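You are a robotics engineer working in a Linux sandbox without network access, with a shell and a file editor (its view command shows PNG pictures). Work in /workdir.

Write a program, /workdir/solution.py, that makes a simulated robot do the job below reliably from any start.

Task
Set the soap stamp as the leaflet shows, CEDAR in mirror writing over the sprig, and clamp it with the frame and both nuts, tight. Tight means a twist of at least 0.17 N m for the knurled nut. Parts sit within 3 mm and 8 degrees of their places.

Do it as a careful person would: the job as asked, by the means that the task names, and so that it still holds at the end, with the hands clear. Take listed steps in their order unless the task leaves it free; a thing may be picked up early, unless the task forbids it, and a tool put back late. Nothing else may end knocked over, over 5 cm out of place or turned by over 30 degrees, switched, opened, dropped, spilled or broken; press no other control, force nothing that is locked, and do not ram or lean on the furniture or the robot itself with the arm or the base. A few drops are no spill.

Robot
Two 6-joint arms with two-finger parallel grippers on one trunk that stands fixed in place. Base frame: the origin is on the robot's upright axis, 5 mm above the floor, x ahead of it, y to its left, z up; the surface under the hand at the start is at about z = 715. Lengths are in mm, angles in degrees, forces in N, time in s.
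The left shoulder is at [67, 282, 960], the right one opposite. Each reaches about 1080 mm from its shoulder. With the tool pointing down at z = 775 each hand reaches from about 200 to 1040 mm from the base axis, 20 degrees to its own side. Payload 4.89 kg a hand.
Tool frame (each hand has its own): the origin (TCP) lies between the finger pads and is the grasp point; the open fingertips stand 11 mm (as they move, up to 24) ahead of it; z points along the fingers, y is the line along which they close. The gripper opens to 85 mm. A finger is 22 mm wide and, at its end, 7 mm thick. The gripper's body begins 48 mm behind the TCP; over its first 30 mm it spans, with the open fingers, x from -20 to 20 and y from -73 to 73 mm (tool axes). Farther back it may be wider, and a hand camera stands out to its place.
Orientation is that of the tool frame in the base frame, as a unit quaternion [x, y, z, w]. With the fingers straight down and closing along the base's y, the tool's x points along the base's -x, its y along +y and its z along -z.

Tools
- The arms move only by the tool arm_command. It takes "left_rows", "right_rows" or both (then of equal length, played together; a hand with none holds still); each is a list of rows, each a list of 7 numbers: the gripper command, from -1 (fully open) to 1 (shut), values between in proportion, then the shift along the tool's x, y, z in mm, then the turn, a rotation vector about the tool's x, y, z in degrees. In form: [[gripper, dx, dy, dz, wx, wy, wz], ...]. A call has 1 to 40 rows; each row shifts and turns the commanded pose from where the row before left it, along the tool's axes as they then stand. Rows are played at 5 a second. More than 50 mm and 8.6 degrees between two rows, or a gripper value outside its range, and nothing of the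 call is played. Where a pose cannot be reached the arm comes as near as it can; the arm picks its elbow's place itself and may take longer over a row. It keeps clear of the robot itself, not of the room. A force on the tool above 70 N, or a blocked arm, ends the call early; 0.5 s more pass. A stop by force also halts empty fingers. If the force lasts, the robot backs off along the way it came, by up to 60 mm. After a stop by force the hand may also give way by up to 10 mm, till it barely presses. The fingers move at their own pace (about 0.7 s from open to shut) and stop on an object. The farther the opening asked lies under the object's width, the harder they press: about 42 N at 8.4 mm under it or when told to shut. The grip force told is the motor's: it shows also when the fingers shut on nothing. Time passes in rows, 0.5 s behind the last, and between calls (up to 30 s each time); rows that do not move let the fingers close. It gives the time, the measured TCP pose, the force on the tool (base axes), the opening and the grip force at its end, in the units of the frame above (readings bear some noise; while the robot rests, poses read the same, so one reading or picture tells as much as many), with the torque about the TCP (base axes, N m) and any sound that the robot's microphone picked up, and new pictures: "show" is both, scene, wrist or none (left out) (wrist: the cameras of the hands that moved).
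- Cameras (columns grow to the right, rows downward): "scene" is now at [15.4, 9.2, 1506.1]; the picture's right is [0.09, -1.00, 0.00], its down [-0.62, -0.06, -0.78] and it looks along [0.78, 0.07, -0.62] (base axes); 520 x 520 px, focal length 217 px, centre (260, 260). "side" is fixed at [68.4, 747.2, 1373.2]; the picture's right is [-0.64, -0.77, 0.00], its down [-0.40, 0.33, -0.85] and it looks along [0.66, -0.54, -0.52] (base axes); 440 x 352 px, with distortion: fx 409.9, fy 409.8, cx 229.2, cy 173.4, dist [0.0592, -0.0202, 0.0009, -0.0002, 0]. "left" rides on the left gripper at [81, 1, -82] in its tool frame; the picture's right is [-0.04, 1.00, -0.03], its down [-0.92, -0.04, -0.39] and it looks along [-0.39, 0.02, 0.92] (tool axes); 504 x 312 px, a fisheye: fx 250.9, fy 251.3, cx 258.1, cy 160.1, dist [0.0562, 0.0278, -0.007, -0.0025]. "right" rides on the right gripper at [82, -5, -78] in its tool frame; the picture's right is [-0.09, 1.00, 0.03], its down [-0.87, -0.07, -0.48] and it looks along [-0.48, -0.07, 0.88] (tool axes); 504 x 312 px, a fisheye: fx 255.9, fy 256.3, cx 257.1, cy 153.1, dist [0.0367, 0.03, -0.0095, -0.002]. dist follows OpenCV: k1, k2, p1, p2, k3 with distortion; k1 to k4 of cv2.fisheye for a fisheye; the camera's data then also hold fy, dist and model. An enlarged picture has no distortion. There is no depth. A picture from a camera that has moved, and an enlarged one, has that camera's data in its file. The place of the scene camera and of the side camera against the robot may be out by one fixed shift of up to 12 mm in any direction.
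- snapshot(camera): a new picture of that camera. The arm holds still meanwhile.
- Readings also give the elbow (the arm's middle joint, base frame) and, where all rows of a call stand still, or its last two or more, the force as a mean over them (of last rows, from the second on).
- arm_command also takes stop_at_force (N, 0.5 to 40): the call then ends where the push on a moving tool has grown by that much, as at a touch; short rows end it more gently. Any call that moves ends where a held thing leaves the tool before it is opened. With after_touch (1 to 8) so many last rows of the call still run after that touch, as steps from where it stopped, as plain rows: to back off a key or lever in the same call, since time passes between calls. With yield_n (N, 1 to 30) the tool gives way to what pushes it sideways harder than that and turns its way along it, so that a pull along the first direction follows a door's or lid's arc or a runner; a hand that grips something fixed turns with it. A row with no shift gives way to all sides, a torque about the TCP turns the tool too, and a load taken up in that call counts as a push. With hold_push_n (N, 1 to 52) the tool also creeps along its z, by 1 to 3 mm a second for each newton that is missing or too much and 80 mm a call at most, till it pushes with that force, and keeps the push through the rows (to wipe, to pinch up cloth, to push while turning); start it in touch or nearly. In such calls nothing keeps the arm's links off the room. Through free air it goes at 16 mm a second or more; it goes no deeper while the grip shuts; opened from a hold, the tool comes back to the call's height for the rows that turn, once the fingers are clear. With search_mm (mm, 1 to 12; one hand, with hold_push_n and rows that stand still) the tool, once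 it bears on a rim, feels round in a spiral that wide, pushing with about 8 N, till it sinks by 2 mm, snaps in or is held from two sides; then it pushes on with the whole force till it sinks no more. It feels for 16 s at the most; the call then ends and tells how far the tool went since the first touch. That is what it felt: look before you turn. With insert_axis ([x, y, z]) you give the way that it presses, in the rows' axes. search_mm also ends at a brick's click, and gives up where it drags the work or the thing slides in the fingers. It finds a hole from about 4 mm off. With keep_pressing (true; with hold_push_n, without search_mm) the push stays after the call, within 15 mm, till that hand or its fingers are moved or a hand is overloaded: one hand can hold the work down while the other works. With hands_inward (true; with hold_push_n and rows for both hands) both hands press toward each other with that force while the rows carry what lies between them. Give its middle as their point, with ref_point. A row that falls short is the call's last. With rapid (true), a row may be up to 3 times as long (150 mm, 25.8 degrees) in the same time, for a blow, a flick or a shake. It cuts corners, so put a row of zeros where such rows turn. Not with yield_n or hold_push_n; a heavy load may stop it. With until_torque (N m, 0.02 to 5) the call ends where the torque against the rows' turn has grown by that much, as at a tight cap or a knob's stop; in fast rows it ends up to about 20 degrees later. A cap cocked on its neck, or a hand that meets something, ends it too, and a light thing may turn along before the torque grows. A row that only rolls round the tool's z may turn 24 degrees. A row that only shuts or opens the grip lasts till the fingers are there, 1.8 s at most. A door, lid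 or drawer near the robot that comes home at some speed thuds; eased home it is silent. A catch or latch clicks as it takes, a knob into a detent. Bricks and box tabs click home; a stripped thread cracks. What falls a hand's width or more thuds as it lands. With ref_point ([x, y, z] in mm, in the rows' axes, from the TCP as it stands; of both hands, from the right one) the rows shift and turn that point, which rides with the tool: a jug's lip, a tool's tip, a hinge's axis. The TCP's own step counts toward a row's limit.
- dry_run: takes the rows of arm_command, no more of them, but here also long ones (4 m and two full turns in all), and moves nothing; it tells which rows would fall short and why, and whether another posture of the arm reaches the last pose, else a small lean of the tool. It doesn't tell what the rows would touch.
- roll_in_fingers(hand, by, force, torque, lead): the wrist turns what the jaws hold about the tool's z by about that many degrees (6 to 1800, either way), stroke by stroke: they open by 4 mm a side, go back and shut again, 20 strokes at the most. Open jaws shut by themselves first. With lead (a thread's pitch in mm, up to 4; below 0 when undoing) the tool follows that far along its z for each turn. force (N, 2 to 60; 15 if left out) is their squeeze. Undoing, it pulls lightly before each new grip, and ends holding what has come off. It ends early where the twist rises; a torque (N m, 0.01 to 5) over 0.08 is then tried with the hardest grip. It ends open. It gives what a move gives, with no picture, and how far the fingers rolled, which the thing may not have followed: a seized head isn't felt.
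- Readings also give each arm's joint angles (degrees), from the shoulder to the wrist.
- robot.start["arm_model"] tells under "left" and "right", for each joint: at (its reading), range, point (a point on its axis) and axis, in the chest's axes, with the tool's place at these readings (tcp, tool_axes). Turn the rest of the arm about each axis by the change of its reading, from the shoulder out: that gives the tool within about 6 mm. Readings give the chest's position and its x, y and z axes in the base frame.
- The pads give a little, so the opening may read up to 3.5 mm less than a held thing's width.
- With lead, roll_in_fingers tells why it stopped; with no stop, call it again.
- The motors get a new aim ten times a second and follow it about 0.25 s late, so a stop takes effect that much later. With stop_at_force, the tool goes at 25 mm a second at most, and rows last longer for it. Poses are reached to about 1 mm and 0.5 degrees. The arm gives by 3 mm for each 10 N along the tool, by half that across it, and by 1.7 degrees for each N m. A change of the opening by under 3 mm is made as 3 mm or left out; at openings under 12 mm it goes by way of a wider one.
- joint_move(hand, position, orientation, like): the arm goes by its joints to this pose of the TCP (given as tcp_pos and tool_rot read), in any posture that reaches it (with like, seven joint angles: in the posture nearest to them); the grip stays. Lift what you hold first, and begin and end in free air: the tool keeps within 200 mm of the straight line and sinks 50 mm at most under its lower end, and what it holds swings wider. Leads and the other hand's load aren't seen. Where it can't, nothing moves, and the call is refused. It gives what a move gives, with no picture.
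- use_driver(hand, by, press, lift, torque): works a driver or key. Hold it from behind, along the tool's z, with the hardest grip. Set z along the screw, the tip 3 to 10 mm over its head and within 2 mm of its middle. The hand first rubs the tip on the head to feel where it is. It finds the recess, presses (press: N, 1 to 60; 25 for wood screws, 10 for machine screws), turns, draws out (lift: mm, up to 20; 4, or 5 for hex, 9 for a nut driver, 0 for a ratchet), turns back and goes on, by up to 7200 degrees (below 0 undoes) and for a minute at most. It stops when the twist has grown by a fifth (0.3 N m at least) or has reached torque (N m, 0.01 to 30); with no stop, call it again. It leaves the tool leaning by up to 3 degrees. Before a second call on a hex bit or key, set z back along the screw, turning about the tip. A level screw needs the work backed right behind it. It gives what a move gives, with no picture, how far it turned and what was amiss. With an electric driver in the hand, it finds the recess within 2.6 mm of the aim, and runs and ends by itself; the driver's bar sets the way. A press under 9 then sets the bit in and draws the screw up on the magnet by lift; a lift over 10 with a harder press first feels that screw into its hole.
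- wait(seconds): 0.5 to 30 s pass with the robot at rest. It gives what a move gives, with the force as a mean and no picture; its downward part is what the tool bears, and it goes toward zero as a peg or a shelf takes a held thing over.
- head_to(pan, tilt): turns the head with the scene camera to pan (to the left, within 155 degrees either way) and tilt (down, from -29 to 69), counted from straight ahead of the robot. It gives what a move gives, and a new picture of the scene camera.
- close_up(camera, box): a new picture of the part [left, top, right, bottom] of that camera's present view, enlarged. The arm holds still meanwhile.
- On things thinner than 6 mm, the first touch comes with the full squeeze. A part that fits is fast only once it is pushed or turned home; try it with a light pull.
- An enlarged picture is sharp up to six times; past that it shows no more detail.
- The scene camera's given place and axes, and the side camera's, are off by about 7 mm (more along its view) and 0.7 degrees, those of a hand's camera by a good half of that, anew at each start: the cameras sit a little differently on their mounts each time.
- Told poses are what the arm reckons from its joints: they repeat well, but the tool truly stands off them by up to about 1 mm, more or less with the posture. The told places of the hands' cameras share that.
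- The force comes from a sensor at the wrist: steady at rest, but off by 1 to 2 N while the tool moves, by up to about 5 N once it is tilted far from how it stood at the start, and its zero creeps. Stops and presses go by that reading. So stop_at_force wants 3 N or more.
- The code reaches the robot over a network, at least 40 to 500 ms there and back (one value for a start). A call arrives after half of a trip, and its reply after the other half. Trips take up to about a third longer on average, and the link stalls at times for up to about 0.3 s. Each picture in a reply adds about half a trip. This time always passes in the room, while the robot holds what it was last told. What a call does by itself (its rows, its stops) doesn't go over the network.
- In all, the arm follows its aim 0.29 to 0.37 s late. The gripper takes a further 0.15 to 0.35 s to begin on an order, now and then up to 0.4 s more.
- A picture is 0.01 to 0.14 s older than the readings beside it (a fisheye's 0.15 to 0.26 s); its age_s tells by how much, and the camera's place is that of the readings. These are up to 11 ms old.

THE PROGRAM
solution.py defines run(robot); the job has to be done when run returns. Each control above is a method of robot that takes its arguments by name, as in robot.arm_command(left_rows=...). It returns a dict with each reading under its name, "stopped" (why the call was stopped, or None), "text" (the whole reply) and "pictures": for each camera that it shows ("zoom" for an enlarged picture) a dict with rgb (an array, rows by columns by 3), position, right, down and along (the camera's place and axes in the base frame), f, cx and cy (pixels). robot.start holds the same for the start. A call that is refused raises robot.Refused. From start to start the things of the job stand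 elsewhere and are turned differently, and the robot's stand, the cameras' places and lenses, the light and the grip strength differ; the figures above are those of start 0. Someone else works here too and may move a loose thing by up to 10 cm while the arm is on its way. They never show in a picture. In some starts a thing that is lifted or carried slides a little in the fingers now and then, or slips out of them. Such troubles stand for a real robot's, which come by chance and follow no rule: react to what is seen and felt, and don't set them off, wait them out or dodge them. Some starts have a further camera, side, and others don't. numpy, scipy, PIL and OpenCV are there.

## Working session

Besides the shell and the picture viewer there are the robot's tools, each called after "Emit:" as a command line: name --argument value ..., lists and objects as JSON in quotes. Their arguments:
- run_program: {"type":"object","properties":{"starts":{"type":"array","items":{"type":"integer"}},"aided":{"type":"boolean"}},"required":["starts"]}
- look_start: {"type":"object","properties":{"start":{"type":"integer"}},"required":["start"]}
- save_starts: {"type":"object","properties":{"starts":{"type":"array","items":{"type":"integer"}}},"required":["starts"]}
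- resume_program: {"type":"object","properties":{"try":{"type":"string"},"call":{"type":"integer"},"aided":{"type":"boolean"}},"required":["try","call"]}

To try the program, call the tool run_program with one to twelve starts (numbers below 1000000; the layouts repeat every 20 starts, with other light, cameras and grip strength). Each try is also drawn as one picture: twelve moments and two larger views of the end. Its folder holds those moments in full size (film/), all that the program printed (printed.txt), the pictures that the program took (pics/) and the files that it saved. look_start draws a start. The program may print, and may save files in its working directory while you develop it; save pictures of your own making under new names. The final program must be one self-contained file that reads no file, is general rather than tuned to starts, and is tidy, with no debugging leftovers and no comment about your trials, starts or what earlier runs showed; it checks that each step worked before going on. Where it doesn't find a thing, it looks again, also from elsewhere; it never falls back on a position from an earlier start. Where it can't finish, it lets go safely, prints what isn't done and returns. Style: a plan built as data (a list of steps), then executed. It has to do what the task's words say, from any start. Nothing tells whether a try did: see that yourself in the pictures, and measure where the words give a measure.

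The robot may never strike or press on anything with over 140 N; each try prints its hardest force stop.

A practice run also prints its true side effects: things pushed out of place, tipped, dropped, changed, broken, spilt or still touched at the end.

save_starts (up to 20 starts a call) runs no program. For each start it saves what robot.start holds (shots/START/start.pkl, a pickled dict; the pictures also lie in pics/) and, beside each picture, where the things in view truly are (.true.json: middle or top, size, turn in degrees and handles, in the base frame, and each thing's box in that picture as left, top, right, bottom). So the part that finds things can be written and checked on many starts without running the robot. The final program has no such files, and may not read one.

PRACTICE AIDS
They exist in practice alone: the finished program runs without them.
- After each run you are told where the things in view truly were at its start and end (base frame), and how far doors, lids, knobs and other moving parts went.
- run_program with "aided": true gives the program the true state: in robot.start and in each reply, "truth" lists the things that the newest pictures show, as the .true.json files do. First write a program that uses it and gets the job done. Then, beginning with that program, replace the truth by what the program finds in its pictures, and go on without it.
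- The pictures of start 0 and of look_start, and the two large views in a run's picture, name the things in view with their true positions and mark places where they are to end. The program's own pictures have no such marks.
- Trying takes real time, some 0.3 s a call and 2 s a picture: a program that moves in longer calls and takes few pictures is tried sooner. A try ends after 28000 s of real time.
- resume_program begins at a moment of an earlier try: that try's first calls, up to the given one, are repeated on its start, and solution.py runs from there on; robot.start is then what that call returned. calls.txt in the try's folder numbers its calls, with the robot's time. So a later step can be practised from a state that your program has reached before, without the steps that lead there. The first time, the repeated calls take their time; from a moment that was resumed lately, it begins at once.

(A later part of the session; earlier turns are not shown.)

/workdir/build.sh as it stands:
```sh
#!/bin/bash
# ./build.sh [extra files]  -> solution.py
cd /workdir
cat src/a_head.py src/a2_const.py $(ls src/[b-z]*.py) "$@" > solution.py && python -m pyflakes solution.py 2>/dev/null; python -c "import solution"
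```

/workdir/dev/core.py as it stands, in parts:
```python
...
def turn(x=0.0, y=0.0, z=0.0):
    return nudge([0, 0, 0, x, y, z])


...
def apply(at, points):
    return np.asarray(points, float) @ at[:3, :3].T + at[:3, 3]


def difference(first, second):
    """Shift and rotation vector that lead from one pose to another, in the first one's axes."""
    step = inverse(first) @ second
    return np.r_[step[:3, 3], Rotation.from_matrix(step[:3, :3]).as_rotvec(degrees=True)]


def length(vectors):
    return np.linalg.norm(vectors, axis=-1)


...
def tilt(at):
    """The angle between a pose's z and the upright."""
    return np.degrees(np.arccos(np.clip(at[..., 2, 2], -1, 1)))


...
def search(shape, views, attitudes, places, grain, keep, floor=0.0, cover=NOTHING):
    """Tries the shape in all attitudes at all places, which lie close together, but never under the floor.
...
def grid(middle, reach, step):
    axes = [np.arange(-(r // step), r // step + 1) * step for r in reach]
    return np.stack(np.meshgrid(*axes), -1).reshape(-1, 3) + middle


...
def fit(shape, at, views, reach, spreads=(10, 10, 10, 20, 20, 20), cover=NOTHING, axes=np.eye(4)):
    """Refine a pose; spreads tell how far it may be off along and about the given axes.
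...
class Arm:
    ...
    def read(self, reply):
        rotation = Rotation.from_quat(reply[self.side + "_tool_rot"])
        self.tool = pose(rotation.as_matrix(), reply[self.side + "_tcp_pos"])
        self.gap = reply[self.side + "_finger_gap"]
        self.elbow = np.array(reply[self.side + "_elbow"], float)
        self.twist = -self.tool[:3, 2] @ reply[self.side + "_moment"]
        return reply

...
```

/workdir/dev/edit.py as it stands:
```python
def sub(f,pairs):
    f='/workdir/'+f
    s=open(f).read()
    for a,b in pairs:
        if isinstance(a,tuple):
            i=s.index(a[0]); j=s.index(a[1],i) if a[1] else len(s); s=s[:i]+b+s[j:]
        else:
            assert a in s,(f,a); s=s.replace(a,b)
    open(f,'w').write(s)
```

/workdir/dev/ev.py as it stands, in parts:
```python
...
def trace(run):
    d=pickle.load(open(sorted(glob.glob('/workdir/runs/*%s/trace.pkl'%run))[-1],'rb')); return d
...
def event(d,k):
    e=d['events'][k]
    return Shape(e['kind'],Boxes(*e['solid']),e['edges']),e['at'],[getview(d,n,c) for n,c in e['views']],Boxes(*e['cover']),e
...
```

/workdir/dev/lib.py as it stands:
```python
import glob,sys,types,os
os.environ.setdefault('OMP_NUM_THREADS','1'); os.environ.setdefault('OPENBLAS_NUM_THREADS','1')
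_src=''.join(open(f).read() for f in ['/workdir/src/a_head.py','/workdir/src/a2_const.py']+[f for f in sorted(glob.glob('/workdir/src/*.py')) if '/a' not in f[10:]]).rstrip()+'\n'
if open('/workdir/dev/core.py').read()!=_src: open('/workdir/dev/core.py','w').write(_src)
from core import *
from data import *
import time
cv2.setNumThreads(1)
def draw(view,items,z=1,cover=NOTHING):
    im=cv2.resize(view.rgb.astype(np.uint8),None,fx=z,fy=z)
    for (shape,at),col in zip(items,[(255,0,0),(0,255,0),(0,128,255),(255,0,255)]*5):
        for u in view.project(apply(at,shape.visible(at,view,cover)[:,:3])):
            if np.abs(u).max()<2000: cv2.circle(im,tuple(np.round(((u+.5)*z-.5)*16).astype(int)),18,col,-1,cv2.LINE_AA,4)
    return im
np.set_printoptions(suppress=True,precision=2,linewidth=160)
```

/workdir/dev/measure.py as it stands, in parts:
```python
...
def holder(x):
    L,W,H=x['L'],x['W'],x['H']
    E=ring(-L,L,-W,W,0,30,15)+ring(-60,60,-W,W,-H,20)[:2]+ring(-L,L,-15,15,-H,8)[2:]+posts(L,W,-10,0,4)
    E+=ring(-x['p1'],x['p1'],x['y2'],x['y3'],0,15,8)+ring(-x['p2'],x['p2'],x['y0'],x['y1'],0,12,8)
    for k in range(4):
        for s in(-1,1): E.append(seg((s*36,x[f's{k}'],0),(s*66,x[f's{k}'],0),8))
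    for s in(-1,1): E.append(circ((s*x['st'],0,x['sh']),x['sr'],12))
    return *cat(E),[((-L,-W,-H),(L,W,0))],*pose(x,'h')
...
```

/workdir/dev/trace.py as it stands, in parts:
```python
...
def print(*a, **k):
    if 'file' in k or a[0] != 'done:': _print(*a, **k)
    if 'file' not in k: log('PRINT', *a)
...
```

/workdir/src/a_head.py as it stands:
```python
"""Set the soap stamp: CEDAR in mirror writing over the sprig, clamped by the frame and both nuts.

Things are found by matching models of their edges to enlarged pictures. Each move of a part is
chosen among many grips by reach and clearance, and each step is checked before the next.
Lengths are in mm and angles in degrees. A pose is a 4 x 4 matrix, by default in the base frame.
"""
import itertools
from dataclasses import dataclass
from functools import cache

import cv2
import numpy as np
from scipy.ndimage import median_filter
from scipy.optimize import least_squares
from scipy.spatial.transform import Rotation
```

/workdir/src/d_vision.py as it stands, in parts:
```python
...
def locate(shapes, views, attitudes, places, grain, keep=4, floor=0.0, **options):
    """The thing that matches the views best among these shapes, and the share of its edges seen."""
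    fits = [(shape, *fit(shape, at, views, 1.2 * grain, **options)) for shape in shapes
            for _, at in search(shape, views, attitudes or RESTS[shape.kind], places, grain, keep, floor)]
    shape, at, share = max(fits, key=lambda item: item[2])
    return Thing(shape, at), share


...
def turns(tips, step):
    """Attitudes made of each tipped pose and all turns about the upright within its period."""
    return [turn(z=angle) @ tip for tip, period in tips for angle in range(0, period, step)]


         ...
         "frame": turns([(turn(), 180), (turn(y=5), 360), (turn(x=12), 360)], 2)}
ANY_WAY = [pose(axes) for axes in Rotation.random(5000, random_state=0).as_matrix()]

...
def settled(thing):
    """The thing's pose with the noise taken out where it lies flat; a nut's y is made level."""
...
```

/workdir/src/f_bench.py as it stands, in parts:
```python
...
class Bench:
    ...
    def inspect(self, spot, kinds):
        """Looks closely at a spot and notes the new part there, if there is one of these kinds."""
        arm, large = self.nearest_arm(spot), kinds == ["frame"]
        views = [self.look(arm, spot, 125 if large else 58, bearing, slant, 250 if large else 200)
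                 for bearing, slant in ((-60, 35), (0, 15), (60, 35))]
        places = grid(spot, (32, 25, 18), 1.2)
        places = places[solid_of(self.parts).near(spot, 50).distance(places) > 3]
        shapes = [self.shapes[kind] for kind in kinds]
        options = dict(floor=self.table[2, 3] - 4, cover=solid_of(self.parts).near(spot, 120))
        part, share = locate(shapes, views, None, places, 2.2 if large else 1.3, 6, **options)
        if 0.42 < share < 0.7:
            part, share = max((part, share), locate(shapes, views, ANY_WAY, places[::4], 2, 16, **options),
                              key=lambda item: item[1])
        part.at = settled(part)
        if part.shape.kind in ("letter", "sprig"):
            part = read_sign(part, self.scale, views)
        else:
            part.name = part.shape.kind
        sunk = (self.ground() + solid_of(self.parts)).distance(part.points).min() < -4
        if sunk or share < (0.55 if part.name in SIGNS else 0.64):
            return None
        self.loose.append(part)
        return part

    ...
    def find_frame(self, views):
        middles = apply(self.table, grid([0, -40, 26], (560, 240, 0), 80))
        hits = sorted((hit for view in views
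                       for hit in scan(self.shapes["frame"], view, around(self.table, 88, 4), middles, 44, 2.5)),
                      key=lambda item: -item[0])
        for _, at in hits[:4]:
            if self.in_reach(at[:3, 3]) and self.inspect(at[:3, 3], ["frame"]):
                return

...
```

Emit:
run_program --starts '[126,118,300,303,304,309,312,314,315,316,318,319]'

```text
start 126: the program ran to its end; ended at 1476 s after 396 calls; force stops 0; side effects: none; picture: runs/032_start126/film.png
truly, at the start (base frame, mm): letter block middle [931.0, 172.0, 745.0], turned 22.0 degrees; letter block middle [751.0, -96.0, 745.0], turned -53.0 degrees; letter block middle [939.0, 239.0, 745.0], turned -178.0 degrees; letter block middle [698.0, 236.0, 729.0], turned -87.0 degrees; letter block middle [951.0, 291.0, 745.0], turned -6.0 degrees; sprig block middle [817.0, -427.0, 740.0], turned 141.0 degrees; clamp frame middle [876.0, -263.0, 742.0], turned 157.0 degrees; knurled nut middle [889.0, -425.0, 724.0], turned -33.0 degrees; knurled nut middle [623.0, -251.0, 724.0], turned -155.0 degrees; type holder middle [849.0, -25.0, 748.0], turned -89.0 degrees; type board middle [849.0, -25.0, 730.0], turned -89.0 degrees
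truly, at the end (base frame, mm): letter block middle [863.0, -48.0, 756.0], turned -89.0 degrees; letter block middle [863.0, -35.0, 756.0], turned -88.0 degrees; letter block middle [862.0, -23.0, 756.0], turned -88.0 degrees; letter block middle [862.0, -11.0, 756.0], turned -88.0 degrees; letter block middle [862.0, 1.0, 756.0], turned -88.0 degrees; sprig block middle [835.0, -25.0, 756.0], turned -88.0 degrees; clamp frame middle [850.0, -24.0, 753.0], turned -89.0 degrees; knurled nut middle [852.0, -92.0, 762.0], turned 50.0 degrees; knurled nut middle [848.0, 43.0, 762.0], turned -123.0 degrees
truly, parts that move: brown carton left wall turns from 90 (shut) to 0 (open) degrees: 2 at the start, 2 to 2 on the way, 2 at the end; brown carton left bottom flap turns from 90 (shut) to 0 (open) degrees: 0 at the start, 0 to 0 on the way, 0 at the end
twists 0.26 p0.32 0.26 p0.32 calls 396 pictures 103 cpu 128

start 118: the program ran to its end; ended at 2292 s after 613 calls; force stops 0; side effects: none; picture: runs/032_start118/film.png
truly, at the start (base frame, mm): letter block middle [839.0, 280.0, 737.0], turned -33.0 degrees; letter block middle [900.0, 53.0, 726.0], turned 154.0 degrees; letter block middle [788.0, 104.0, 737.0], turned -113.0 degrees; letter block middle [768.0, 239.0, 737.0], turned 140.0 degrees; letter block middle [907.0, 203.0, 717.0], turned -165.0 degrees; sprig block middle [662.0, -335.0, 733.0], turned -8.0 degrees; clamp frame middle [847.0, -277.0, 737.0], turned 97.0 degrees; knurled nut middle [695.0, -453.0, 716.0], turned 57.0 degrees; knurled nut middle [782.0, -293.0, 727.0], turned 26.0 degrees; type holder middle [779.0, -42.0, 740.0], turned -87.0 degrees; type board middle [779.0, -42.0, 722.0], turned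 -87.0 degrees
truly, at the end (base frame, mm): letter block middle [793.0, -65.0, 749.0], turned -87.0 degrees; letter block middle [793.0, -53.0, 749.0], turned -88.0 degrees; letter block middle [792.0, -40.0, 749.0], turned -88.0 degrees; letter block middle [792.0, -28.0, 749.0], turned -88.0 degrees; letter block middle [791.0, -16.0, 749.0], turned -88.0 degrees; sprig block middle [765.0, -42.0, 749.0], turned -88.0 degrees; clamp frame middle [780.0, -41.0, 746.0], turned -88.0 degrees; knurled nut middle [783.0, -110.0, 755.0], turned -120.0 degrees; knurled nut middle [777.0, 27.0, 755.0], turned 146.0 degrees
truly, parts that move: brown carton back bottom flap turns from 90 (shut) to 0 (open) degrees: 0 at the start, 0 to 0 on the way, 0 at the end
set the letter R: the letter slipped out of the fingers
set the letter E: the letter slipped out of the fingers
screw the right nut tight: the nut slipped out of the fingers
twists 0.26 p0.29 0.26 p0.32 calls 613 pictures 184 cpu 167

start 300: the program ran to its end; ended at 1607 s after 395 calls; force stops 0; side effects: none; picture: runs/032_start300/film.png
truly, at the start (base frame, mm): letter block middle [739.0, 313.0, 743.0], turned -144.0 degrees; letter block middle [631.0, 196.0, 743.0], turned -161.0 degrees; letter block middle [734.0, 469.0, 743.0], turned -46.0 degrees; letter block middle [623.0, 418.0, 743.0], turned 136.0 degrees; letter block middle [779.0, 285.0, 743.0], turned -27.0 degrees; sprig block middle [596.0, -144.0, 743.0], turned -85.0 degrees; clamp frame middle [753.0, -158.0, 743.0], turned 85.0 degrees; knurled nut middle [678.0, -178.0, 732.0], turned 179.0 degrees; knurled nut middle [662.0, -370.0, 721.0], turned 157.0 degrees; stamp leaflet middle [894.0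, 454.0, 848.0], turned -86.0 degrees; type holder middle [678.0, 82.0, 746.0], turned -86.0 degrees; type board middle [678.0, 82.0, 727.0], turned -86.0 degrees; cedar block middle [869.0, 199.0, 725.0], turned 113.0 degrees
truly, at the end (base frame, mm): letter block middle [692.0, 57.0, 755.0], turned -87.0 degrees; letter block middle [691.0, 71.0, 755.0], turned -87.0 degrees; letter block middle [690.0, 83.0, 755.0], turned -87.0 degrees; letter block middle [690.0, 96.0, 755.0], turned -87.0 degrees; letter block middle [689.0, 109.0, 755.0], turned -87.0 degrees; sprig block middle [663.0, 81.0, 755.0], turned -87.0 degrees; clamp frame middle [678.0, 82.0, 752.0], turned -86.0 degrees; knurled nut middle [674.0, 152.0, 761.0], turned -123.0 degrees; knurled nut middle [682.0, 11.0, 761.0], turned -122.0 degrees
set the sprig: the sprig slipped out of the fingers
twists 0.36 0.36 calls 395 pictures 114 cpu 137

start 303: the program ran to its end; ended at 1510 s after 383 calls; force stops 0; side effects: none; picture: runs/032_start303/film.png
truly, at the start (base frame, mm): letter block middle [928.0, 227.0, 741.0], turned -45.0 degrees; letter block middle [822.0, 202.0, 741.0], turned -120.0 degrees; letter block middle [900.0, 387.0, 741.0], turned 40.0 degrees; letter block middle [840.0, 346.0, 741.0], turned 31.0 degrees; letter block middle [980.0, 242.0, 741.0], turned 168.0 degrees; sprig block middle [681.0, -348.0, 722.0], turned 126.0 degrees; clamp frame middle [909.0, -222.0, 741.0], turned 128.0 degrees; knurled nut middle [740.0, -193.0, 730.0], turned 172.0 degrees; knurled nut middle [812.0, -355.0, 730.0], turned 172.0 degrees; type holder middle [859.0, 23.0, 743.0], turned -93.0 degrees; type board middle [859.0, 23.0, 725.0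], turned -93.0 degrees
truly, at the end (base frame, mm): letter block middle [870.0, -2.0, 752.0], turned -93.0 degrees; letter block middle [870.0, 11.0, 752.0], turned -93.0 degrees; letter block middle [871.0, 23.0, 752.0], turned -93.0 degrees; letter block middle [872.0, 36.0, 752.0], turned -93.0 degrees; letter block middle [872.0, 49.0, 752.0], turned -93.0 degrees; sprig block middle [842.0, 24.0, 752.0], turned -92.0 degrees; clamp frame middle [858.0, 24.0, 749.0], turned -93.0 degrees; knurled nut middle [861.0, 95.0, 759.0], turned -80.0 degrees; knurled nut middle [855.0, -48.0, 759.0], turned -80.0 degrees
twists 0.36 0.36 calls 383 pictures 101 cpu 92

start 304: the program ran to its end; ended at 1486 s after 382 calls; force stops 0; side effects: none; picture: runs/032_start304/film.png
truly, at the start (base frame, mm): letter block middle [805.0, 185.0, 742.0], turned -54.0 degrees; letter block middle [726.0, 162.0, 742.0], turned 147.0 degrees; letter block middle [761.0, 335.0, 742.0], turned -44.0 degrees; letter block middle [626.0, 382.0, 742.0], turned 37.0 degrees; letter block middle [786.0, 245.0, 742.0], turned -18.0 degrees; sprig block middle [602.0, -241.0, 731.0], turned -17.0 degrees; clamp frame middle [776.0, -192.0, 742.0], turned 113.0 degrees; knurled nut middle [739.0, -387.0, 721.0], turned 99.0 degrees; knurled nut middle [658.0, -324.0, 732.0], turned -176.0 degrees; stamp leaflet middle [919.0, 421.0, 848.0], turned -83.0 degrees; type holder middle [714.0, 30.0, 744.0], turned -83.0 degrees; type board middle [714.0, 30.0, 727.0], turned -83.0 degrees
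truly, at the end (base frame, mm): letter block middle [730.0, 9.0, 753.0], turned -83.0 degrees; letter block middle [728.0, 22.0, 753.0], turned -83.0 degrees; letter block middle [727.0, 33.0, 753.0], turned -83.0 degrees; letter block middle [725.0, 45.0, 753.0], turned -83.0 degrees; letter block middle [724.0, 57.0, 753.0], turned -83.0 degrees; sprig block middle [701.0, 30.0, 753.0], turned -83.0 degrees; clamp frame middle [715.0, 31.0, 750.0], turned -83.0 degrees; knurled nut middle [723.0, -35.0, 759.0], turned 21.0 degrees; knurled nut middle [707.0, 98.0, 759.0], turned 89.0 degrees
twists 0.26 p0.34 0.26 p0.32 calls 382 pictures 101 cpu 121

start 309: the program ran to its end; ended at 1417 s after 382 calls; force stops 0; side effects: none; picture: runs/032_start309/film.png
truly, at the start (base frame, mm): letter block middle [833.0, 364.0, 737.0], turned 64.0 degrees; letter block middle [744.0, 240.0, 737.0], turned 144.0 degrees; letter block middle [817.0, 129.0, 737.0], turned -114.0 degrees; letter block middle [735.0, 339.0, 737.0], turned 141.0 degrees; letter block middle [863.0, 203.0, 737.0], turned 38.0 degrees; sprig block middle [635.0, -423.0, 726.0], turned -16.0 degrees; clamp frame middle [752.0, -270.0, 737.0], turned -138.0 degrees; knurled nut middle [607.0, -312.0, 727.0], turned -90.0 degrees; knurled nut middle [527.0, -369.0, 716.0], turned 110.0 degrees; type holder middle [723.0, -11.0, 740.0], turned -97.0 degrees; type board middle [723.0, -11.0, 722.0], turned -97.0 degrees; teal t-shirt middle [962.0, -134.0, 743.0], its own corners (two of the hem, then the upper outer ends) [[1040.0, -133.0, 712.0], [979.0, -143.0, 712.0], [950.0, -40.0, 711.0], [1018.0, -210.0, 711.0]], the middle of its top edge [888.0, -89.0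, 717.0], 20% lying open; folded yellow t-shirt middle [975.0, -395.0, 744.0]; folded red t-shirt middle [969.0, -388.0, 725.0]; linen tray middle [969.0, -387.0, 716.0], turned 72.0 degrees
truly, at the end (base frame, mm): letter block middle [733.0, -36.0, 749.0], turned -97.0 degrees; letter block middle [734.0, -23.0, 749.0], turned -97.0 degrees; letter block middle [736.0, -10.0, 749.0], turned -97.0 degrees; letter block middle [737.0, 2.0, 749.0], turned -97.0 degrees; letter block middle [739.0, 15.0, 749.0], turned -97.0 degrees; sprig block middle [708.0, -7.0, 749.0], turned -97.0 degrees; clamp frame middle [723.0, -9.0, 746.0], turned -97.0 degrees; knurled nut middle [732.0, 60.0, 755.0], turned -33.0 degrees; knurled nut middle [715.0, -79.0, 755.0], turned 177.0 degrees
twists 0.26 p0.32 0.26 p0.23 p0.35 calls 382 pictures 102 cpu 103

start 312: the program ran to its end; ended at 1556 s after 418 calls; force stops 0; side effects: none; picture: runs/032_start312/film.png
truly, at the start (base frame, mm): letter block middle [849.0, 229.0, 749.0], turned 166.0 degrees; letter block middle [861.0, 125.0, 749.0], turned -115.0 degrees; letter block middle [886.0, 281.0, 749.0], turned -144.0 degrees; letter block middle [728.0, 351.0, 749.0], turned -32.0 degrees; letter block middle [890.0, 197.0, 749.0], turned -44.0 degrees; sprig block middle [708.0, -377.0, 737.0], turned 157.0 degrees; clamp frame middle [782.0, -223.0, 746.0], turned 147.0 degrees; knurled nut middle [655.0, -266.0, 738.0], turned 34.0 degrees; knurled nut middle [640.0, -324.0, 738.0], turned 169.0 degrees; type holder middle [789.0, 34.0, 752.0], turned -97.0 degrees; type board middle [789.0, 34.0, 733.0], turned -97.0 degrees
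truly, at the end (base frame, mm): letter block middle [799.0, 7.0, 760.0], turned -97.0 degrees; letter block middle [800.0, 20.0, 760.0], turned -97.0 degrees; letter block middle [802.0, 33.0, 760.0], turned -97.0 degrees; letter block middle [804.0, 45.0, 760.0], turned -97.0 degrees; letter block middle [805.0, 58.0, 760.0], turned -97.0 degrees; sprig block middle [774.0, 36.0, 760.0], turned -97.0 degrees; clamp frame middle [789.0, 34.0, 757.0], turned -97.0 degrees; knurled nut middle [798.0, 103.0, 767.0], turned 68.0 degrees; knurled nut middle [781.0, -36.0, 767.0], turned -122.0 degrees
set the sprig: the sprig is no longer where it was
screw the left nut tight: the nut slipped out of the fingers
twists 0.36 0.36 calls 418 pictures 127 cpu 115

start 314: the program ran to its end; ended at 2889 s after 1011 calls; force stops 0; side effects: none; picture: runs/032_start314/film.png
truly, at the start (base frame, mm): letter block middle [742.0, 136.0, 741.0], turned -173.0 degrees; letter block middle [729.0, 187.0, 741.0], turned 145.0 degrees; letter block middle [749.0, 253.0, 741.0], turned -101.0 degrees; letter block middle [593.0, 174.0, 729.0], turned 91.0 degrees; letter block middle [766.0, 285.0, 741.0], turned -100.0 degrees; sprig block middle [657.0, -495.0, 729.0], turned 157.0 degrees; clamp frame middle [811.0, -302.0, 741.0], turned 90.0 degrees; knurled nut middle [741.0, -345.0, 731.0], turned 56.0 degrees; knurled nut middle [544.0, -306.0, 719.0], turned 0.0 degrees; type holder middle [734.0, -73.0, 744.0], turned -87.0 degrees; type board middle [734.0, -73.0, 726.0], turned -87.0 degrees
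truly, at the end (base frame, mm): letter block middle [747.0, -97.0, 752.0], turned -86.0 degrees; letter block middle [747.0, -84.0, 752.0], turned -87.0 degrees; letter block middle [747.0, -71.0, 752.0], turned -87.0 degrees; letter block middle [746.0, -59.0, 752.0], turned -87.0 degrees; letter block middle [745.0, -46.0, 752.0], turned -87.0 degrees; sprig block middle [719.0, -73.0, 752.0], turned -87.0 degrees; clamp frame middle [776.0, -92.0, 749.0], turned 92.0 degrees; knurled nut middle [741.0, -345.0, 731.0], turned 56.0 degrees; knurled nut middle [544.0, -306.0, 719.0], turned 0.0 degrees
lay the frame on: the frame slipped out of the fingers
lay the frame on: the frame is not found
lay the frame on: the frame is not found
lay the frame on: the frame is not found
lay the frame on: the frame is not found
lay the frame on: the frame is not found
lay the frame on: the frame is not found
lay the frame on: the frame is not found
lay the frame on: the frame is not found
not done: lay the frame on
not done: screw the left nut tight
not done: screw the right nut tight
twists calls 1011 pictures 451 cpu 507

start 315: the program ran to its end; ended at 1432 s after 411 calls; force stops 0; side effects: none; picture: runs/032_start315/film.png
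truly, at the start (base frame, mm): letter block middle [849.0, 189.0, 740.0], turned 117.0 degrees; letter block middle [661.0, 41.0, 740.0], turned 12.0 degrees; letter block middle [850.0, 298.0, 740.0], turned 98.0 degrees; letter block middle [621.0, 206.0, 729.0], turned -9.0 degrees; letter block middle [848.0, 123.0, 740.0], turned 162.0 degrees; sprig block middle [757.0, -436.0, 737.0], turned -70.0 degrees; clamp frame middle [821.0, -273.0, 740.0], turned -88.0 degrees; knurled nut middle [708.0, -303.0, 731.0], turned -68.0 degrees; knurled nut middle [614.0, -393.0, 719.0], turned -81.0 degrees; type holder middle [767.0, -41.0, 743.0], turned -88.0 degrees; stamp leaflet middle [998.0, 331.0, 847.0], turned -88.0 degrees; type board middle [767.0, -41.0, 725.0], turned -88.0 degrees
truly, at the end (base frame, mm): letter block middle [780.0, -64.0, 752.0], turned -89.0 degrees; letter block middle [780.0, -51.0, 752.0], turned -89.0 degrees; letter block middle [780.0, -39.0, 752.0], turned -89.0 degrees; letter block middle [780.0, -26.0, 752.0], turned -89.0 degrees; letter block middle [779.0, -14.0, 752.0], turned -89.0 degrees; sprig block middle [753.0, -40.0, 752.0], turned -89.0 degrees; clamp frame middle [768.0, -40.0, 749.0], turned 92.0 degrees; knurled nut middle [766.0, 28.0, 758.0], turned -91.0 degrees; knurled nut middle [769.0, -107.0, 758.0], turned -69.0 degrees
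truly, parts that move: brown carton left bottom flap turns from 90 (shut) to 0 (open) degrees: 0 at the start, 0 to 0 on the way, 0 at the end; brown carton front bottom flap turns from 90 (shut) to 0 (open) degrees: 0 at the start, 0 to 0 on the way, 0 at the end; brown carton back bottom flap turns from 90 (shut) to 0 (open) degrees: 0 at the start, 0 to 0 on the way, 0 at the end
screw the right nut tight: the nut slipped out of the fingers
screw the right nut tight: the nut is no longer where it was
twists 0.26 p0.33 0.26 p0.31 calls 411 pictures 119 cpu 125

start 316: the program ran to its end; ended at 1361 s after 377 calls; force stops 0; side effects: none; picture: runs/032_start316/film.png
truly, at the start (base frame, mm): letter block middle [820.0, 491.0, 741.0], turned -17.0 degrees; letter block middle [761.0, 286.0, 741.0], turned -65.0 degrees; letter block middle [900.0, 347.0, 741.0], turned -4.0 degrees; letter block middle [790.0, 424.0, 741.0], turned 137.0 degrees; letter block middle [874.0, 387.0, 741.0], turned 146.0 degrees; sprig block middle [776.0, -243.0, 741.0], turned 101.0 degrees; clamp frame middle [927.0, -128.0, 741.0], turned 127.0 degrees; knurled nut middle [913.0, -251.0, 730.0], turned -97.0 degrees; knurled nut middle [826.0, -258.0, 730.0], turned 118.0 degrees
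truly, at the end (base frame, mm): letter block middle [854.0, 88.0, 753.0], turned -84.0 degrees; letter block middle [853.0, 101.0, 753.0], turned -84.0 degrees; letter block middle [851.0, 114.0, 753.0], turned -84.0 degrees; letter block middle [850.0, 126.0, 753.0], turned -84.0 degrees; letter block middle [848.0, 139.0, 753.0], turned -84.0 degrees; sprig block middle [823.0, 110.0, 753.0], turned -84.0 degrees; clamp frame middle [838.0, 111.0, 750.0], turned -84.0 degrees; knurled nut middle [845.0, 41.0, 759.0], turned 84.0 degrees; knurled nut middle [831.0, 182.0, 759.0], turned -17.0 degrees
truly, parts that move: brown carton left bottom flap turns from 90 (shut) to 0 (open) degrees: 0 at the start, 0 to 0 on the way, 0 at the end; brown carton back top flap turns from 90 (shut) to 0 (open) degrees: 0 at the start, 0 to 0 on the way, 0 at the end; brown carton back wall turns from 90 (shut) to 0 (open) degrees: 178 at the start, 178 to 178 on the way, 178 at the end; brown carton back bottom flap turns from 90 (shut) to 0 (open) degrees: 0 at the start, 0 to 0 on the way, 0 at the end
twists 0.36 0.36 calls 377 pictures 102 cpu 104

start 318: the program ran to its end; ended at 1689 s after 461 calls; force stops 0; side effects: none; picture: runs/032_start318/film.png
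truly, at the start (base frame, mm): letter block middle [839.0, 280.0, 737.0], turned -33.0 degrees; letter block middle [900.0, 53.0, 726.0], turned 154.0 degrees; letter block middle [788.0, 104.0, 737.0], turned -113.0 degrees; letter block middle [768.0, 239.0, 737.0], turned 140.0 degrees; letter block middle [907.0, 203.0, 717.0], turned -165.0 degrees; sprig block middle [662.0, -335.0, 733.0], turned -8.0 degrees; clamp frame middle [847.0, -277.0, 737.0], turned 97.0 degrees; knurled nut middle [695.0, -453.0, 716.0], turned 57.0 degrees; knurled nut middle [782.0, -293.0, 727.0], turned 26.0 degrees; type holder middle [779.0, -42.0, 740.0], turned -87.0 degrees; type board middle [779.0, -42.0, 722.0], turned -87.0 degrees; stamp leaflet middle [1010.0, 339.0, 843.0], turned -86.0 degrees
truly, at the end (base frame, mm): letter block middle [792.0, -66.0, 749.0], turned -88.0 degrees; letter block middle [792.0, -53.0, 749.0], turned -88.0 degrees; letter block middle [791.0, -41.0, 749.0], turned -88.0 degrees; letter block middle [791.0, -28.0, 749.0], turned -88.0 degrees; letter block middle [791.0, -16.0, 749.0], turned -88.0 degrees; sprig block middle [764.0, -42.0, 749.0], turned -88.0 degrees; clamp frame middle [778.0, -41.0, 746.0], turned 92.0 degrees; knurled nut middle [782.0, -110.0, 755.0], turned -95.0 degrees; knurled nut middle [776.0, 26.0, 755.0], turned 145.0 degrees
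truly, parts that move: brown carton back bottom flap turns from 90 (shut) to 0 (open) degrees: 0 at the start, 0 to 0 on the way, 0 at the end
set the letter A: the letter slipped out of the fingers
twists 0.36 0.36 calls 461 pictures 134 cpu 131

start 319: the program ran to its end; ended at 1540 s after 435 calls; force stops 0; side effects: none; picture: runs/032_start319/film.png
truly, at the start (base frame, mm): letter block middle [781.0, 188.0, 744.0], turned -4.0 degrees; letter block middle [861.0, 90.0, 728.0], turned 99.0 degrees; letter block middle [802.0, 124.0, 744.0], turned -79.0 degrees; letter block middle [548.0, 203.0, 724.0], turned -141.0 degrees; letter block middle [728.0, 329.0, 744.0], turned 89.0 degrees; sprig block middle [604.0, -365.0, 733.0], turned 152.0 degrees; clamp frame middle [785.0, -282.0, 744.0], turned -85.0 degrees; knurled nut middle [648.0, -257.0, 734.0], turned -110.0 degrees; knurled nut middle [700.0, -335.0, 734.0], turned -118.0 degrees; type holder middle [718.0, -50.0, 747.0], turned -85.0 degrees; type board middle [718.0, -50.0, 729.0], turned -85.0 degrees; teal t-shirt middle [977.0, -123.0, 750.0], its own corners (two of the hem, then the upper outer ends) [[1053.0, -107.0, 719.0], [995.0, -129.0, 719.0], [946.0, -35.0, 719.0], [1047.0, -188.0, 719.0]], the middle of its top edge [895.0, -94.0, 724.0], 20% lying open
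truly, at the end (base frame, mm): letter block middle [732.0, -73.0, 756.0], turned -85.0 degrees; letter block middle [731.0, -60.0, 756.0], turned -85.0 degrees; letter block middle [730.0, -48.0, 756.0], turned -85.0 degrees; letter block middle [728.0, -36.0, 756.0], turned -85.0 degrees; letter block middle [728.0, -23.0, 756.0], turned -85.0 degrees; sprig block middle [703.0, -52.0, 756.0], turned -85.0 degrees; clamp frame middle [718.0, -50.0, 753.0], turned 95.0 degrees; knurled nut middle [712.0, 18.0, 762.0], turned -146.0 degrees; knurled nut middle [723.0, -118.0, 762.0], turned -174.0 degrees
screw the left nut tight: the nut slipped out of the fingers
twists 0.36 0.36 calls 435 pictures 120 cpu 128
```

```bash
cd /workdir; grep -n -B9 -A48 "frame slipped" runs/032_start314/trace.txt | grep -vE "read_sign|set_fingers" | sed 's/array//g' | cut -c1-190
```

```text
283- 259  856   choose_move -> ('frame', 'right', 'grip', ([  -0.  ,   -0.  ,  -17.95,   -0.  ,   -0.  , -180.  ]), 'merit 1.13 open +14', 'pick', ([-1., -0.,  0., 92.]), 168, 'put', ([17., 
284- 259  856 take 
285- 261  861   fit straddle frame 0.88 moved [ 0.23 -0.07 -0.   -0.    0.01 -0.05] at [233.5   64.18  -4.74] ev83
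287- 263  864     move straddle r at [232.94  64.13  35.01] err [-0.56 -0.05 -0.2 ] F [-0.8  0.8  1.6] gap 69.3 
288- 264  866     move straddle r at [232.83  63.93  13.21] err [-0.67 -0.24 -0.  ] F [-0.9  0.9  1.7] gap 69.3 
290- 266  872     move take r at [233.55  64.1   20.06] err [ 0.11  0.19 -0.2 ] F [-0.5  1.3 -0.8] gap 55.2 
291- 266  872 lower_in 
292: 267  877 PRINT lay the frame on: the frame slipped out of the fingers
293- 267  877 recover 
294- 267  877 let_go 
296- 269  880     move let_go r at [-0.63 -0.56 88.21] err [ 0.07 -0.46 -0.2 ] F [-0.4  0.3  0.7] gap 45.1 
298- 274  890   locate follow_holder holder 0.79 [-0.47 -0.34 -0.   -0.   -0.    0.2 ] ev84
299- 274  890   fit anchor holder 0.84 moved [-0.45 -0.28 -0.15 -0.01  0.    0.26] at [-0.45 -0.28 -0.15] ev85
300- 274  890   fit anchor holder 0.74 moved [-0.48 -0.41 -0.07  0.   -0.   -0.15] at [-0.48 -0.41 -0.07] ev86
307- 274  890   locate seen_in frame 0.39 [0.96 1.2  2.09 0.78 0.07 0.7 ] ev87
308- 274  891   locate seen_in nut 0.18 [-67.15  -0.61  18.48  -0.13   0.11   0.  ] ev88
309- 274  891   locate seen_in nut 0.15 [69.74  0.38 17.44 -0.44  0.05 -0.  ] ev89
310- 274  891   check_stamp -> [('E', [0.8, -0.4, 0.0]), ('C', [1.9, -0.8, 0.0]), ('sprig', [0.6, -0.6, 0.0])] (11s)
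311- 274  891 overviews False
312- 279  908 inspect (([-6.39, -1.7 , -4.67]), ['frame'])
313- 285  925   locate inspect frame 0.42 [  4.39   2.08  -7.81  -1.82  11.7  179.3 ] ev90
314- 285  925   inspect -> None (17s)
315- 285  925 inspect (([310.07, 156.63,  -4.67]), ['frame'])
316- 291  942   locate inspect frame 0.39 [ 321.06  170.41  -24.59   -0.95  -24.97 -177.96] ev91
317- 291  942   inspect -> None (17s)
318- 291  942 inspect (([-3.82, -1.72, -4.67]), ['frame'])
319- 297  957   locate inspect frame 0.44 [  -5.68    1.85   -7.32   -0.24  -12.84 -179.35] ev92
320- 297  965   locate inspect frame 0.37 [-4.41  1.21  2.03  5.57 -2.25 -0.21] ev93
321- 297  965   inspect -> None (23s)
322- 297  965 inspect (([251.87, 197.32,  -4.67]), ['frame'])
323- 303  983   locate inspect frame 0.32 [ 268.33  171.64  -20.8    -6.18   10.19 -179.2 ] ev94
324- 303  983   inspect -> None (18s)
325- 303  983 inspect (([265.12, -21.09,  -5.67]), ['nut'])
326- 309  996   locate inspect nut 0.96 [271.51  -8.19 -14.74  -0.84   0.37  46.93] ev95
327- 309  996   inspect -> ('nut', 'nut', 0) (13s)
328- 309  996 inspect (([ 212.29, -214.58,  -17.67]), ['nut'])
329- 315 1008   locate inspect nut 0.95 [ 221.82 -203.32  -26.42   -0.78    0.52   96.8 ] ev96
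330- 315 1008   inspect -> ('nut', 'nut', 0) (12s)
331- 315 1008 overviews True
332- 337 1052 inspect (([311.73, 160.41,  -4.67]), ['frame'])
333- 343 1069   locate inspect frame 0.39 [ 320.28  171.08  -26.83   -3.8   -24.58 -177.19] ev97
334- 343 1069   inspect -> None (17s)
335- 343 1069 inspect (([385.74, 160.75,  -4.67]), ['frame'])
336- 349 1084   locate inspect frame 0.34 [385.26 174.1  -22.73  -8.82   2.91   1.19] ev98
337- 349 1084   inspect -> None (15s)
338- 349 1084 inspect (([382.54, 165.07,  -4.67]), ['frame'])
339- 355 1098   locate inspect frame 0.38 [384.59 170.56 -25.12  -2.27  26.98 177.45] ev99
340- 355 1098   inspect -> None (14s)
```

```bash
cd /workdir/dev && python ev.py 032_start314 84 90 cols=3 size=420
```

```text
(no output)
```

View /workdir/pics/m.png

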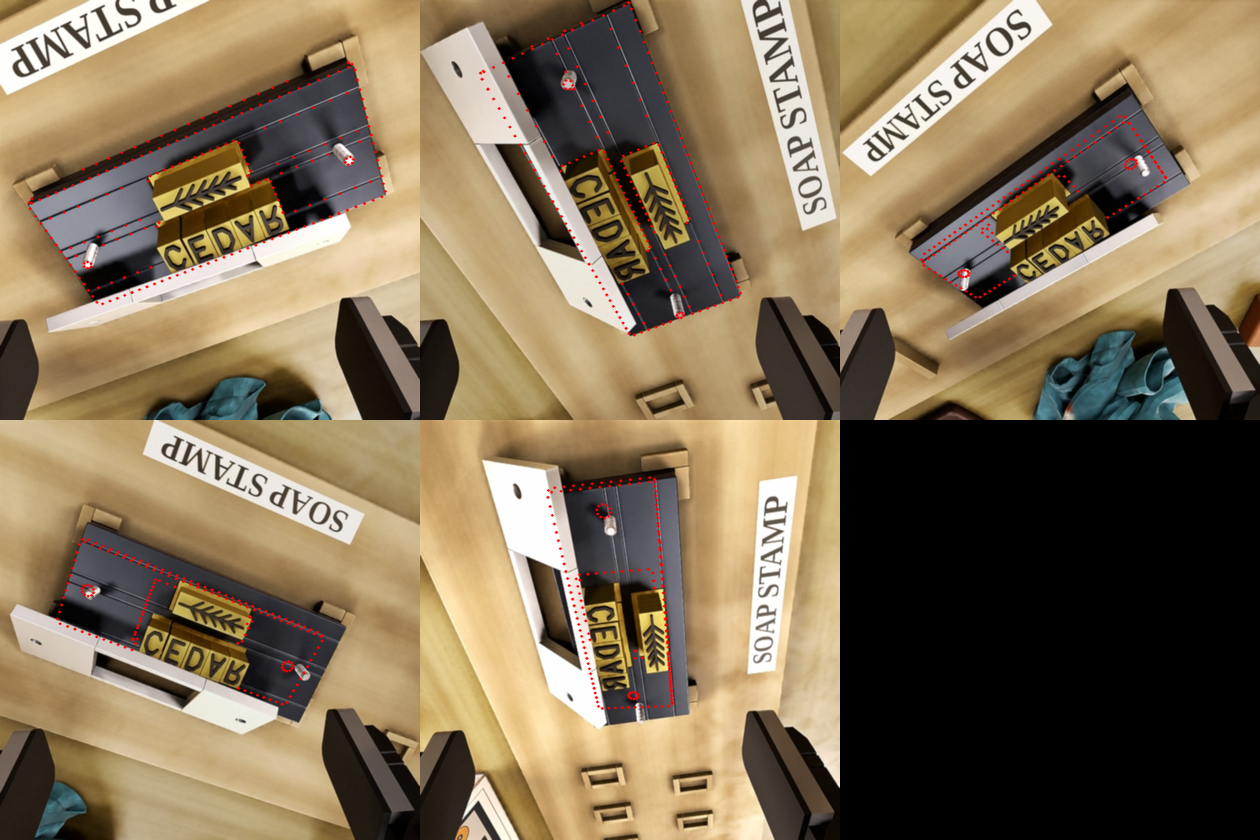

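```bash
cd /workdir && ./build.sh && cd dev && cat > t12.py <<'E'
from ev import *
import time
d=trace('032_start314'); st=d['states'][-1]; H=st['holder']
sh,_,views,cover,e=event(d,90)
for grain,ystep,rstep,pstep in ((5,5,15,6),(4,4,15,5),(6,6,20,8)):
    att=[turn(z=y)@turn(y=p)@turn(x=r) for y in range(0,180,ystep) for r in range(0,180,rstep) for p in range(-24,25,pstep)]
    places=apply(H,grid([0,0,10],(120,85,25),0.8*grain))
    t=time.time(); hits=search(sh,views,att,places,grain,20,floor=H[2,3]-36)
    t1=time.time()-t; fits=[fit(sh,a,views,1.2*grain,cover=cover) for _,a in hits]
    print(grain,len(att),len(places),'%.0fs %.0fs'%(t1,time.time()-t-t1),[round(float(f[1]),2) for f in fits],difference(H,max(fits,key=lambda f:f[1])[0]).round(1))
E
timeout 570 python t12.py
```

```text
5 3888 34099 9s 4s [0.83, 0.44, 0.31, 0.25, 0.35, 0.25, 0.29, 0.36, 0.35, 0.27, 0.31, 0.36, 0.28, 0.75, 0.29, 0.33, 0.83, 0.37, 0.26, 0.29] [ 22.1  40.5   3.9   1.   73.4 162.7]
4 5400 59625 15s 4s [0.83, 0.81, 0.28, 0.83, 0.5, 0.28, 0.33, 0.83, 0.36, 0.36, 0.23, 0.39, 0.5, 0.28, 0.28, 0.36, 0.31, 0.37, 0.36, 0.26] [ 22.1  40.5   3.9   1.   73.4 162.7]
6 1890 18865 3s 4s [0.39, 0.4, 0.28, 0.43, 0.34, 0.36, 0.83, 0.29, 0.31, 0.27, 0.35, 0.35, 0.23, 0.29, 0.27, 0.28, 0.79, 0.25, 0.29, 0.23] [ 22.1  40.5   3.9   1.   73.4 162.7]
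```

```bash
cd /workdir && python - <<'E'
import sys; sys.path.insert(0,'dev')
from edit import sub
sub('src/d_vision.py',[('''ANY_WAY = [''','''PROPPED = turns([(turn(y=pitch) @ turn(x=roll), 180) for pitch in range(-25, 26, 5) for roll in range(0, 180, 15)], 4)
ANY_WAY = [''')])
sub('src/f_bench.py',[(('        if 0.42 < share < 0.7:','        part.at = settled(part)'),'''        if share < 0.7 and (large or share > 0.42):
            wider = (PROPPED, grid(spot, (80, 110, 35), 3.2), 4, 24) if large else (ANY_WAY, places[::4], 2, 16)
            part, share = max((part, share), locate(shapes, views, *wider, **options), key=lambda item: item[1])
'''),
('''        for _, at in hits[:4]:
            if self.in_reach''','''        for at in [*(at for _, at in hits[:4]), self.holder.at]:
            if self.in_reach''')])
E
./build.sh; cd dev; cat > t12.py <<'E'
from ev import *
d=trace('032_start314'); st=d['states'][-1]; H=st['holder']
L=open('/workdir/runs/032_start314/trace.txt').read().splitlines(); seen=[]
for i,l in enumerate(L):
    m=re.search(r"inspect \(array\(\[(.*?)\]\), \['frame'\]",l)
    if not m: continue
    p=np.array([float(x) for x in m.group(1).split(',')])
    if sum(length(p-q)<30 for q in seen)>=(4 if length(p)<30 else 1): continue
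    seen.append(p); k=int(re.search(r'ev(\d+)',next(x for x in L[i:] if 'locate inspect' in x)).group(1))
    sh,_,views,cover,e=event(d,k)
    t,s=locate([sh],views,PROPPED,grid(apply(H,p),(80,110,35),3.2),4,24,floor=H[2,3]-36,cover=cover)
    print(p.round(),'%.2f -> %.2f'%(e['share'],s),difference(H,t.at)[:3].round(1),round(tilt(t.at)),flush=True)
E
timeout 570 python t12.py; cat offline.py | head -30
```

```text
[235.  66.  -5.] 0.85 -> 0.85 [233.3  64.3  -4.7] 180
[-6. -2. -5.] 0.42 -> 0.83 [22.1 40.5  3.8] 49
[310. 157.  -5.] 0.39 -> 0.62 [335.5 142.8  -6.8] 74
[-4. -2. -5.] 0.44 -> 0.86 [22.2 40.5  4. ] 49
[252. 197.  -5.] 0.32 -> 0.52 [314.5 145.4  -6.8] 80
[386. 161.  -5.] 0.34 -> 0.58 [363.5 146.4 -21.1] 73
[364. -40.  -5.] 0.27 -> 0.56 [ 303.9 -118.9  -44.3] 92
[-6. -2. -5.] 0.38 -> 0.87 [22.2 40.5  3.6] 49
[-4. -2. -5.] 0.44 -> 0.84 [22.3 40.3  4.1] 49
[-253.  191.   -5.] 0.38 -> 0.41 [-247.3  176.9   11.9] 115
[-415.  221.   -5.] 0.36 -> 0.56 [-386.9  164.3  -15.6] 80
from lib import *
import json
class Fake:
    class Refused(Exception): pass
    def __init__(s,n): s.start=pickle.load(open('/workdir/shots/%d/start.pkl'%(n%20),'rb'))
def make(n,scale,holder,leaflet):
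    b=Bench(Fake(n)); b.scale=scale; b.holder=Thing(HOLDER.scaled(scale),holder)
    b.shapes={s.kind:s.scaled(scale) for s,_ in KIT}
    b.board=Thing(board_shape().scaled(scale),holder); b.table=holder@shift(z=TABLE*scale)
    b.leaflet=Thing(LEAFLET,leaflet); return b
def from_events(run):
    f=sorted(glob.glob('/workdir/runs/*%s/trace.pkl'%run))[-1]; d=pickle.load(open(f,'rb')); ev=d['events']
    a=[e for e in ev if e['who']=='anchor'][0]; s=a['edges'][:,0].max()/90
    b=make(int(re.search(r'start(\d+)',f).group(1)),s,a['start'],[e for e in ev if e['kind']=='leaflet'][-1]['at'])
    for e in ev:
        if e['who'] in('take','straddle'): break
        if e['who']=='inspect' and e['share']>=0.64:
            t=Thing(b.shapes[e['kind']],e['at'],e['kind']); t.at=settled(t)
            b.loose=[p for p in b.loose if length(p.place-t.place)>8]+[t]
    return b
def from_state(run,call):
    f=sorted(glob.glob('/workdir/runs/*%s/trace.pkl'%run))[-1]; st=[s for s in pickle.load(open(f,'rb'))['states'] if s['call']==call][0]
    b=make(int(re.search(r'start(\d+)',f).group(1)),st['scale'],st['holder'],st['leaflet'])
    b.loose=[Thing(b.shapes[k],at,n) for k,at,n in st['loose']]
    b.stamp={Seat(n,p):Thing(b.shape_of(Seat(n,p)),at,n) for n,p,at in st['stamp']}
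    return b
SEATS=[*ROW,SPRIG,FRAME,*NUTS.values()]
def fill(b,seat): b.stamp={s:Thing(b.shape_of(s),b.pose_of(s),s.name) for s in SEATS[:SEATS.index(seat)]}
def tell(m,p): return '%s %s m%.2f sp %d/%d'%(m.arm.side[0],difference(DOWN,m.grip.tool).round(),m.grip.merit,m.arm.posture(p.at@m.grip.tool)[1],m.arm.posture(m.goal@m.grip.tool)[1])
def route(b,p,seat,verbose=False):
```

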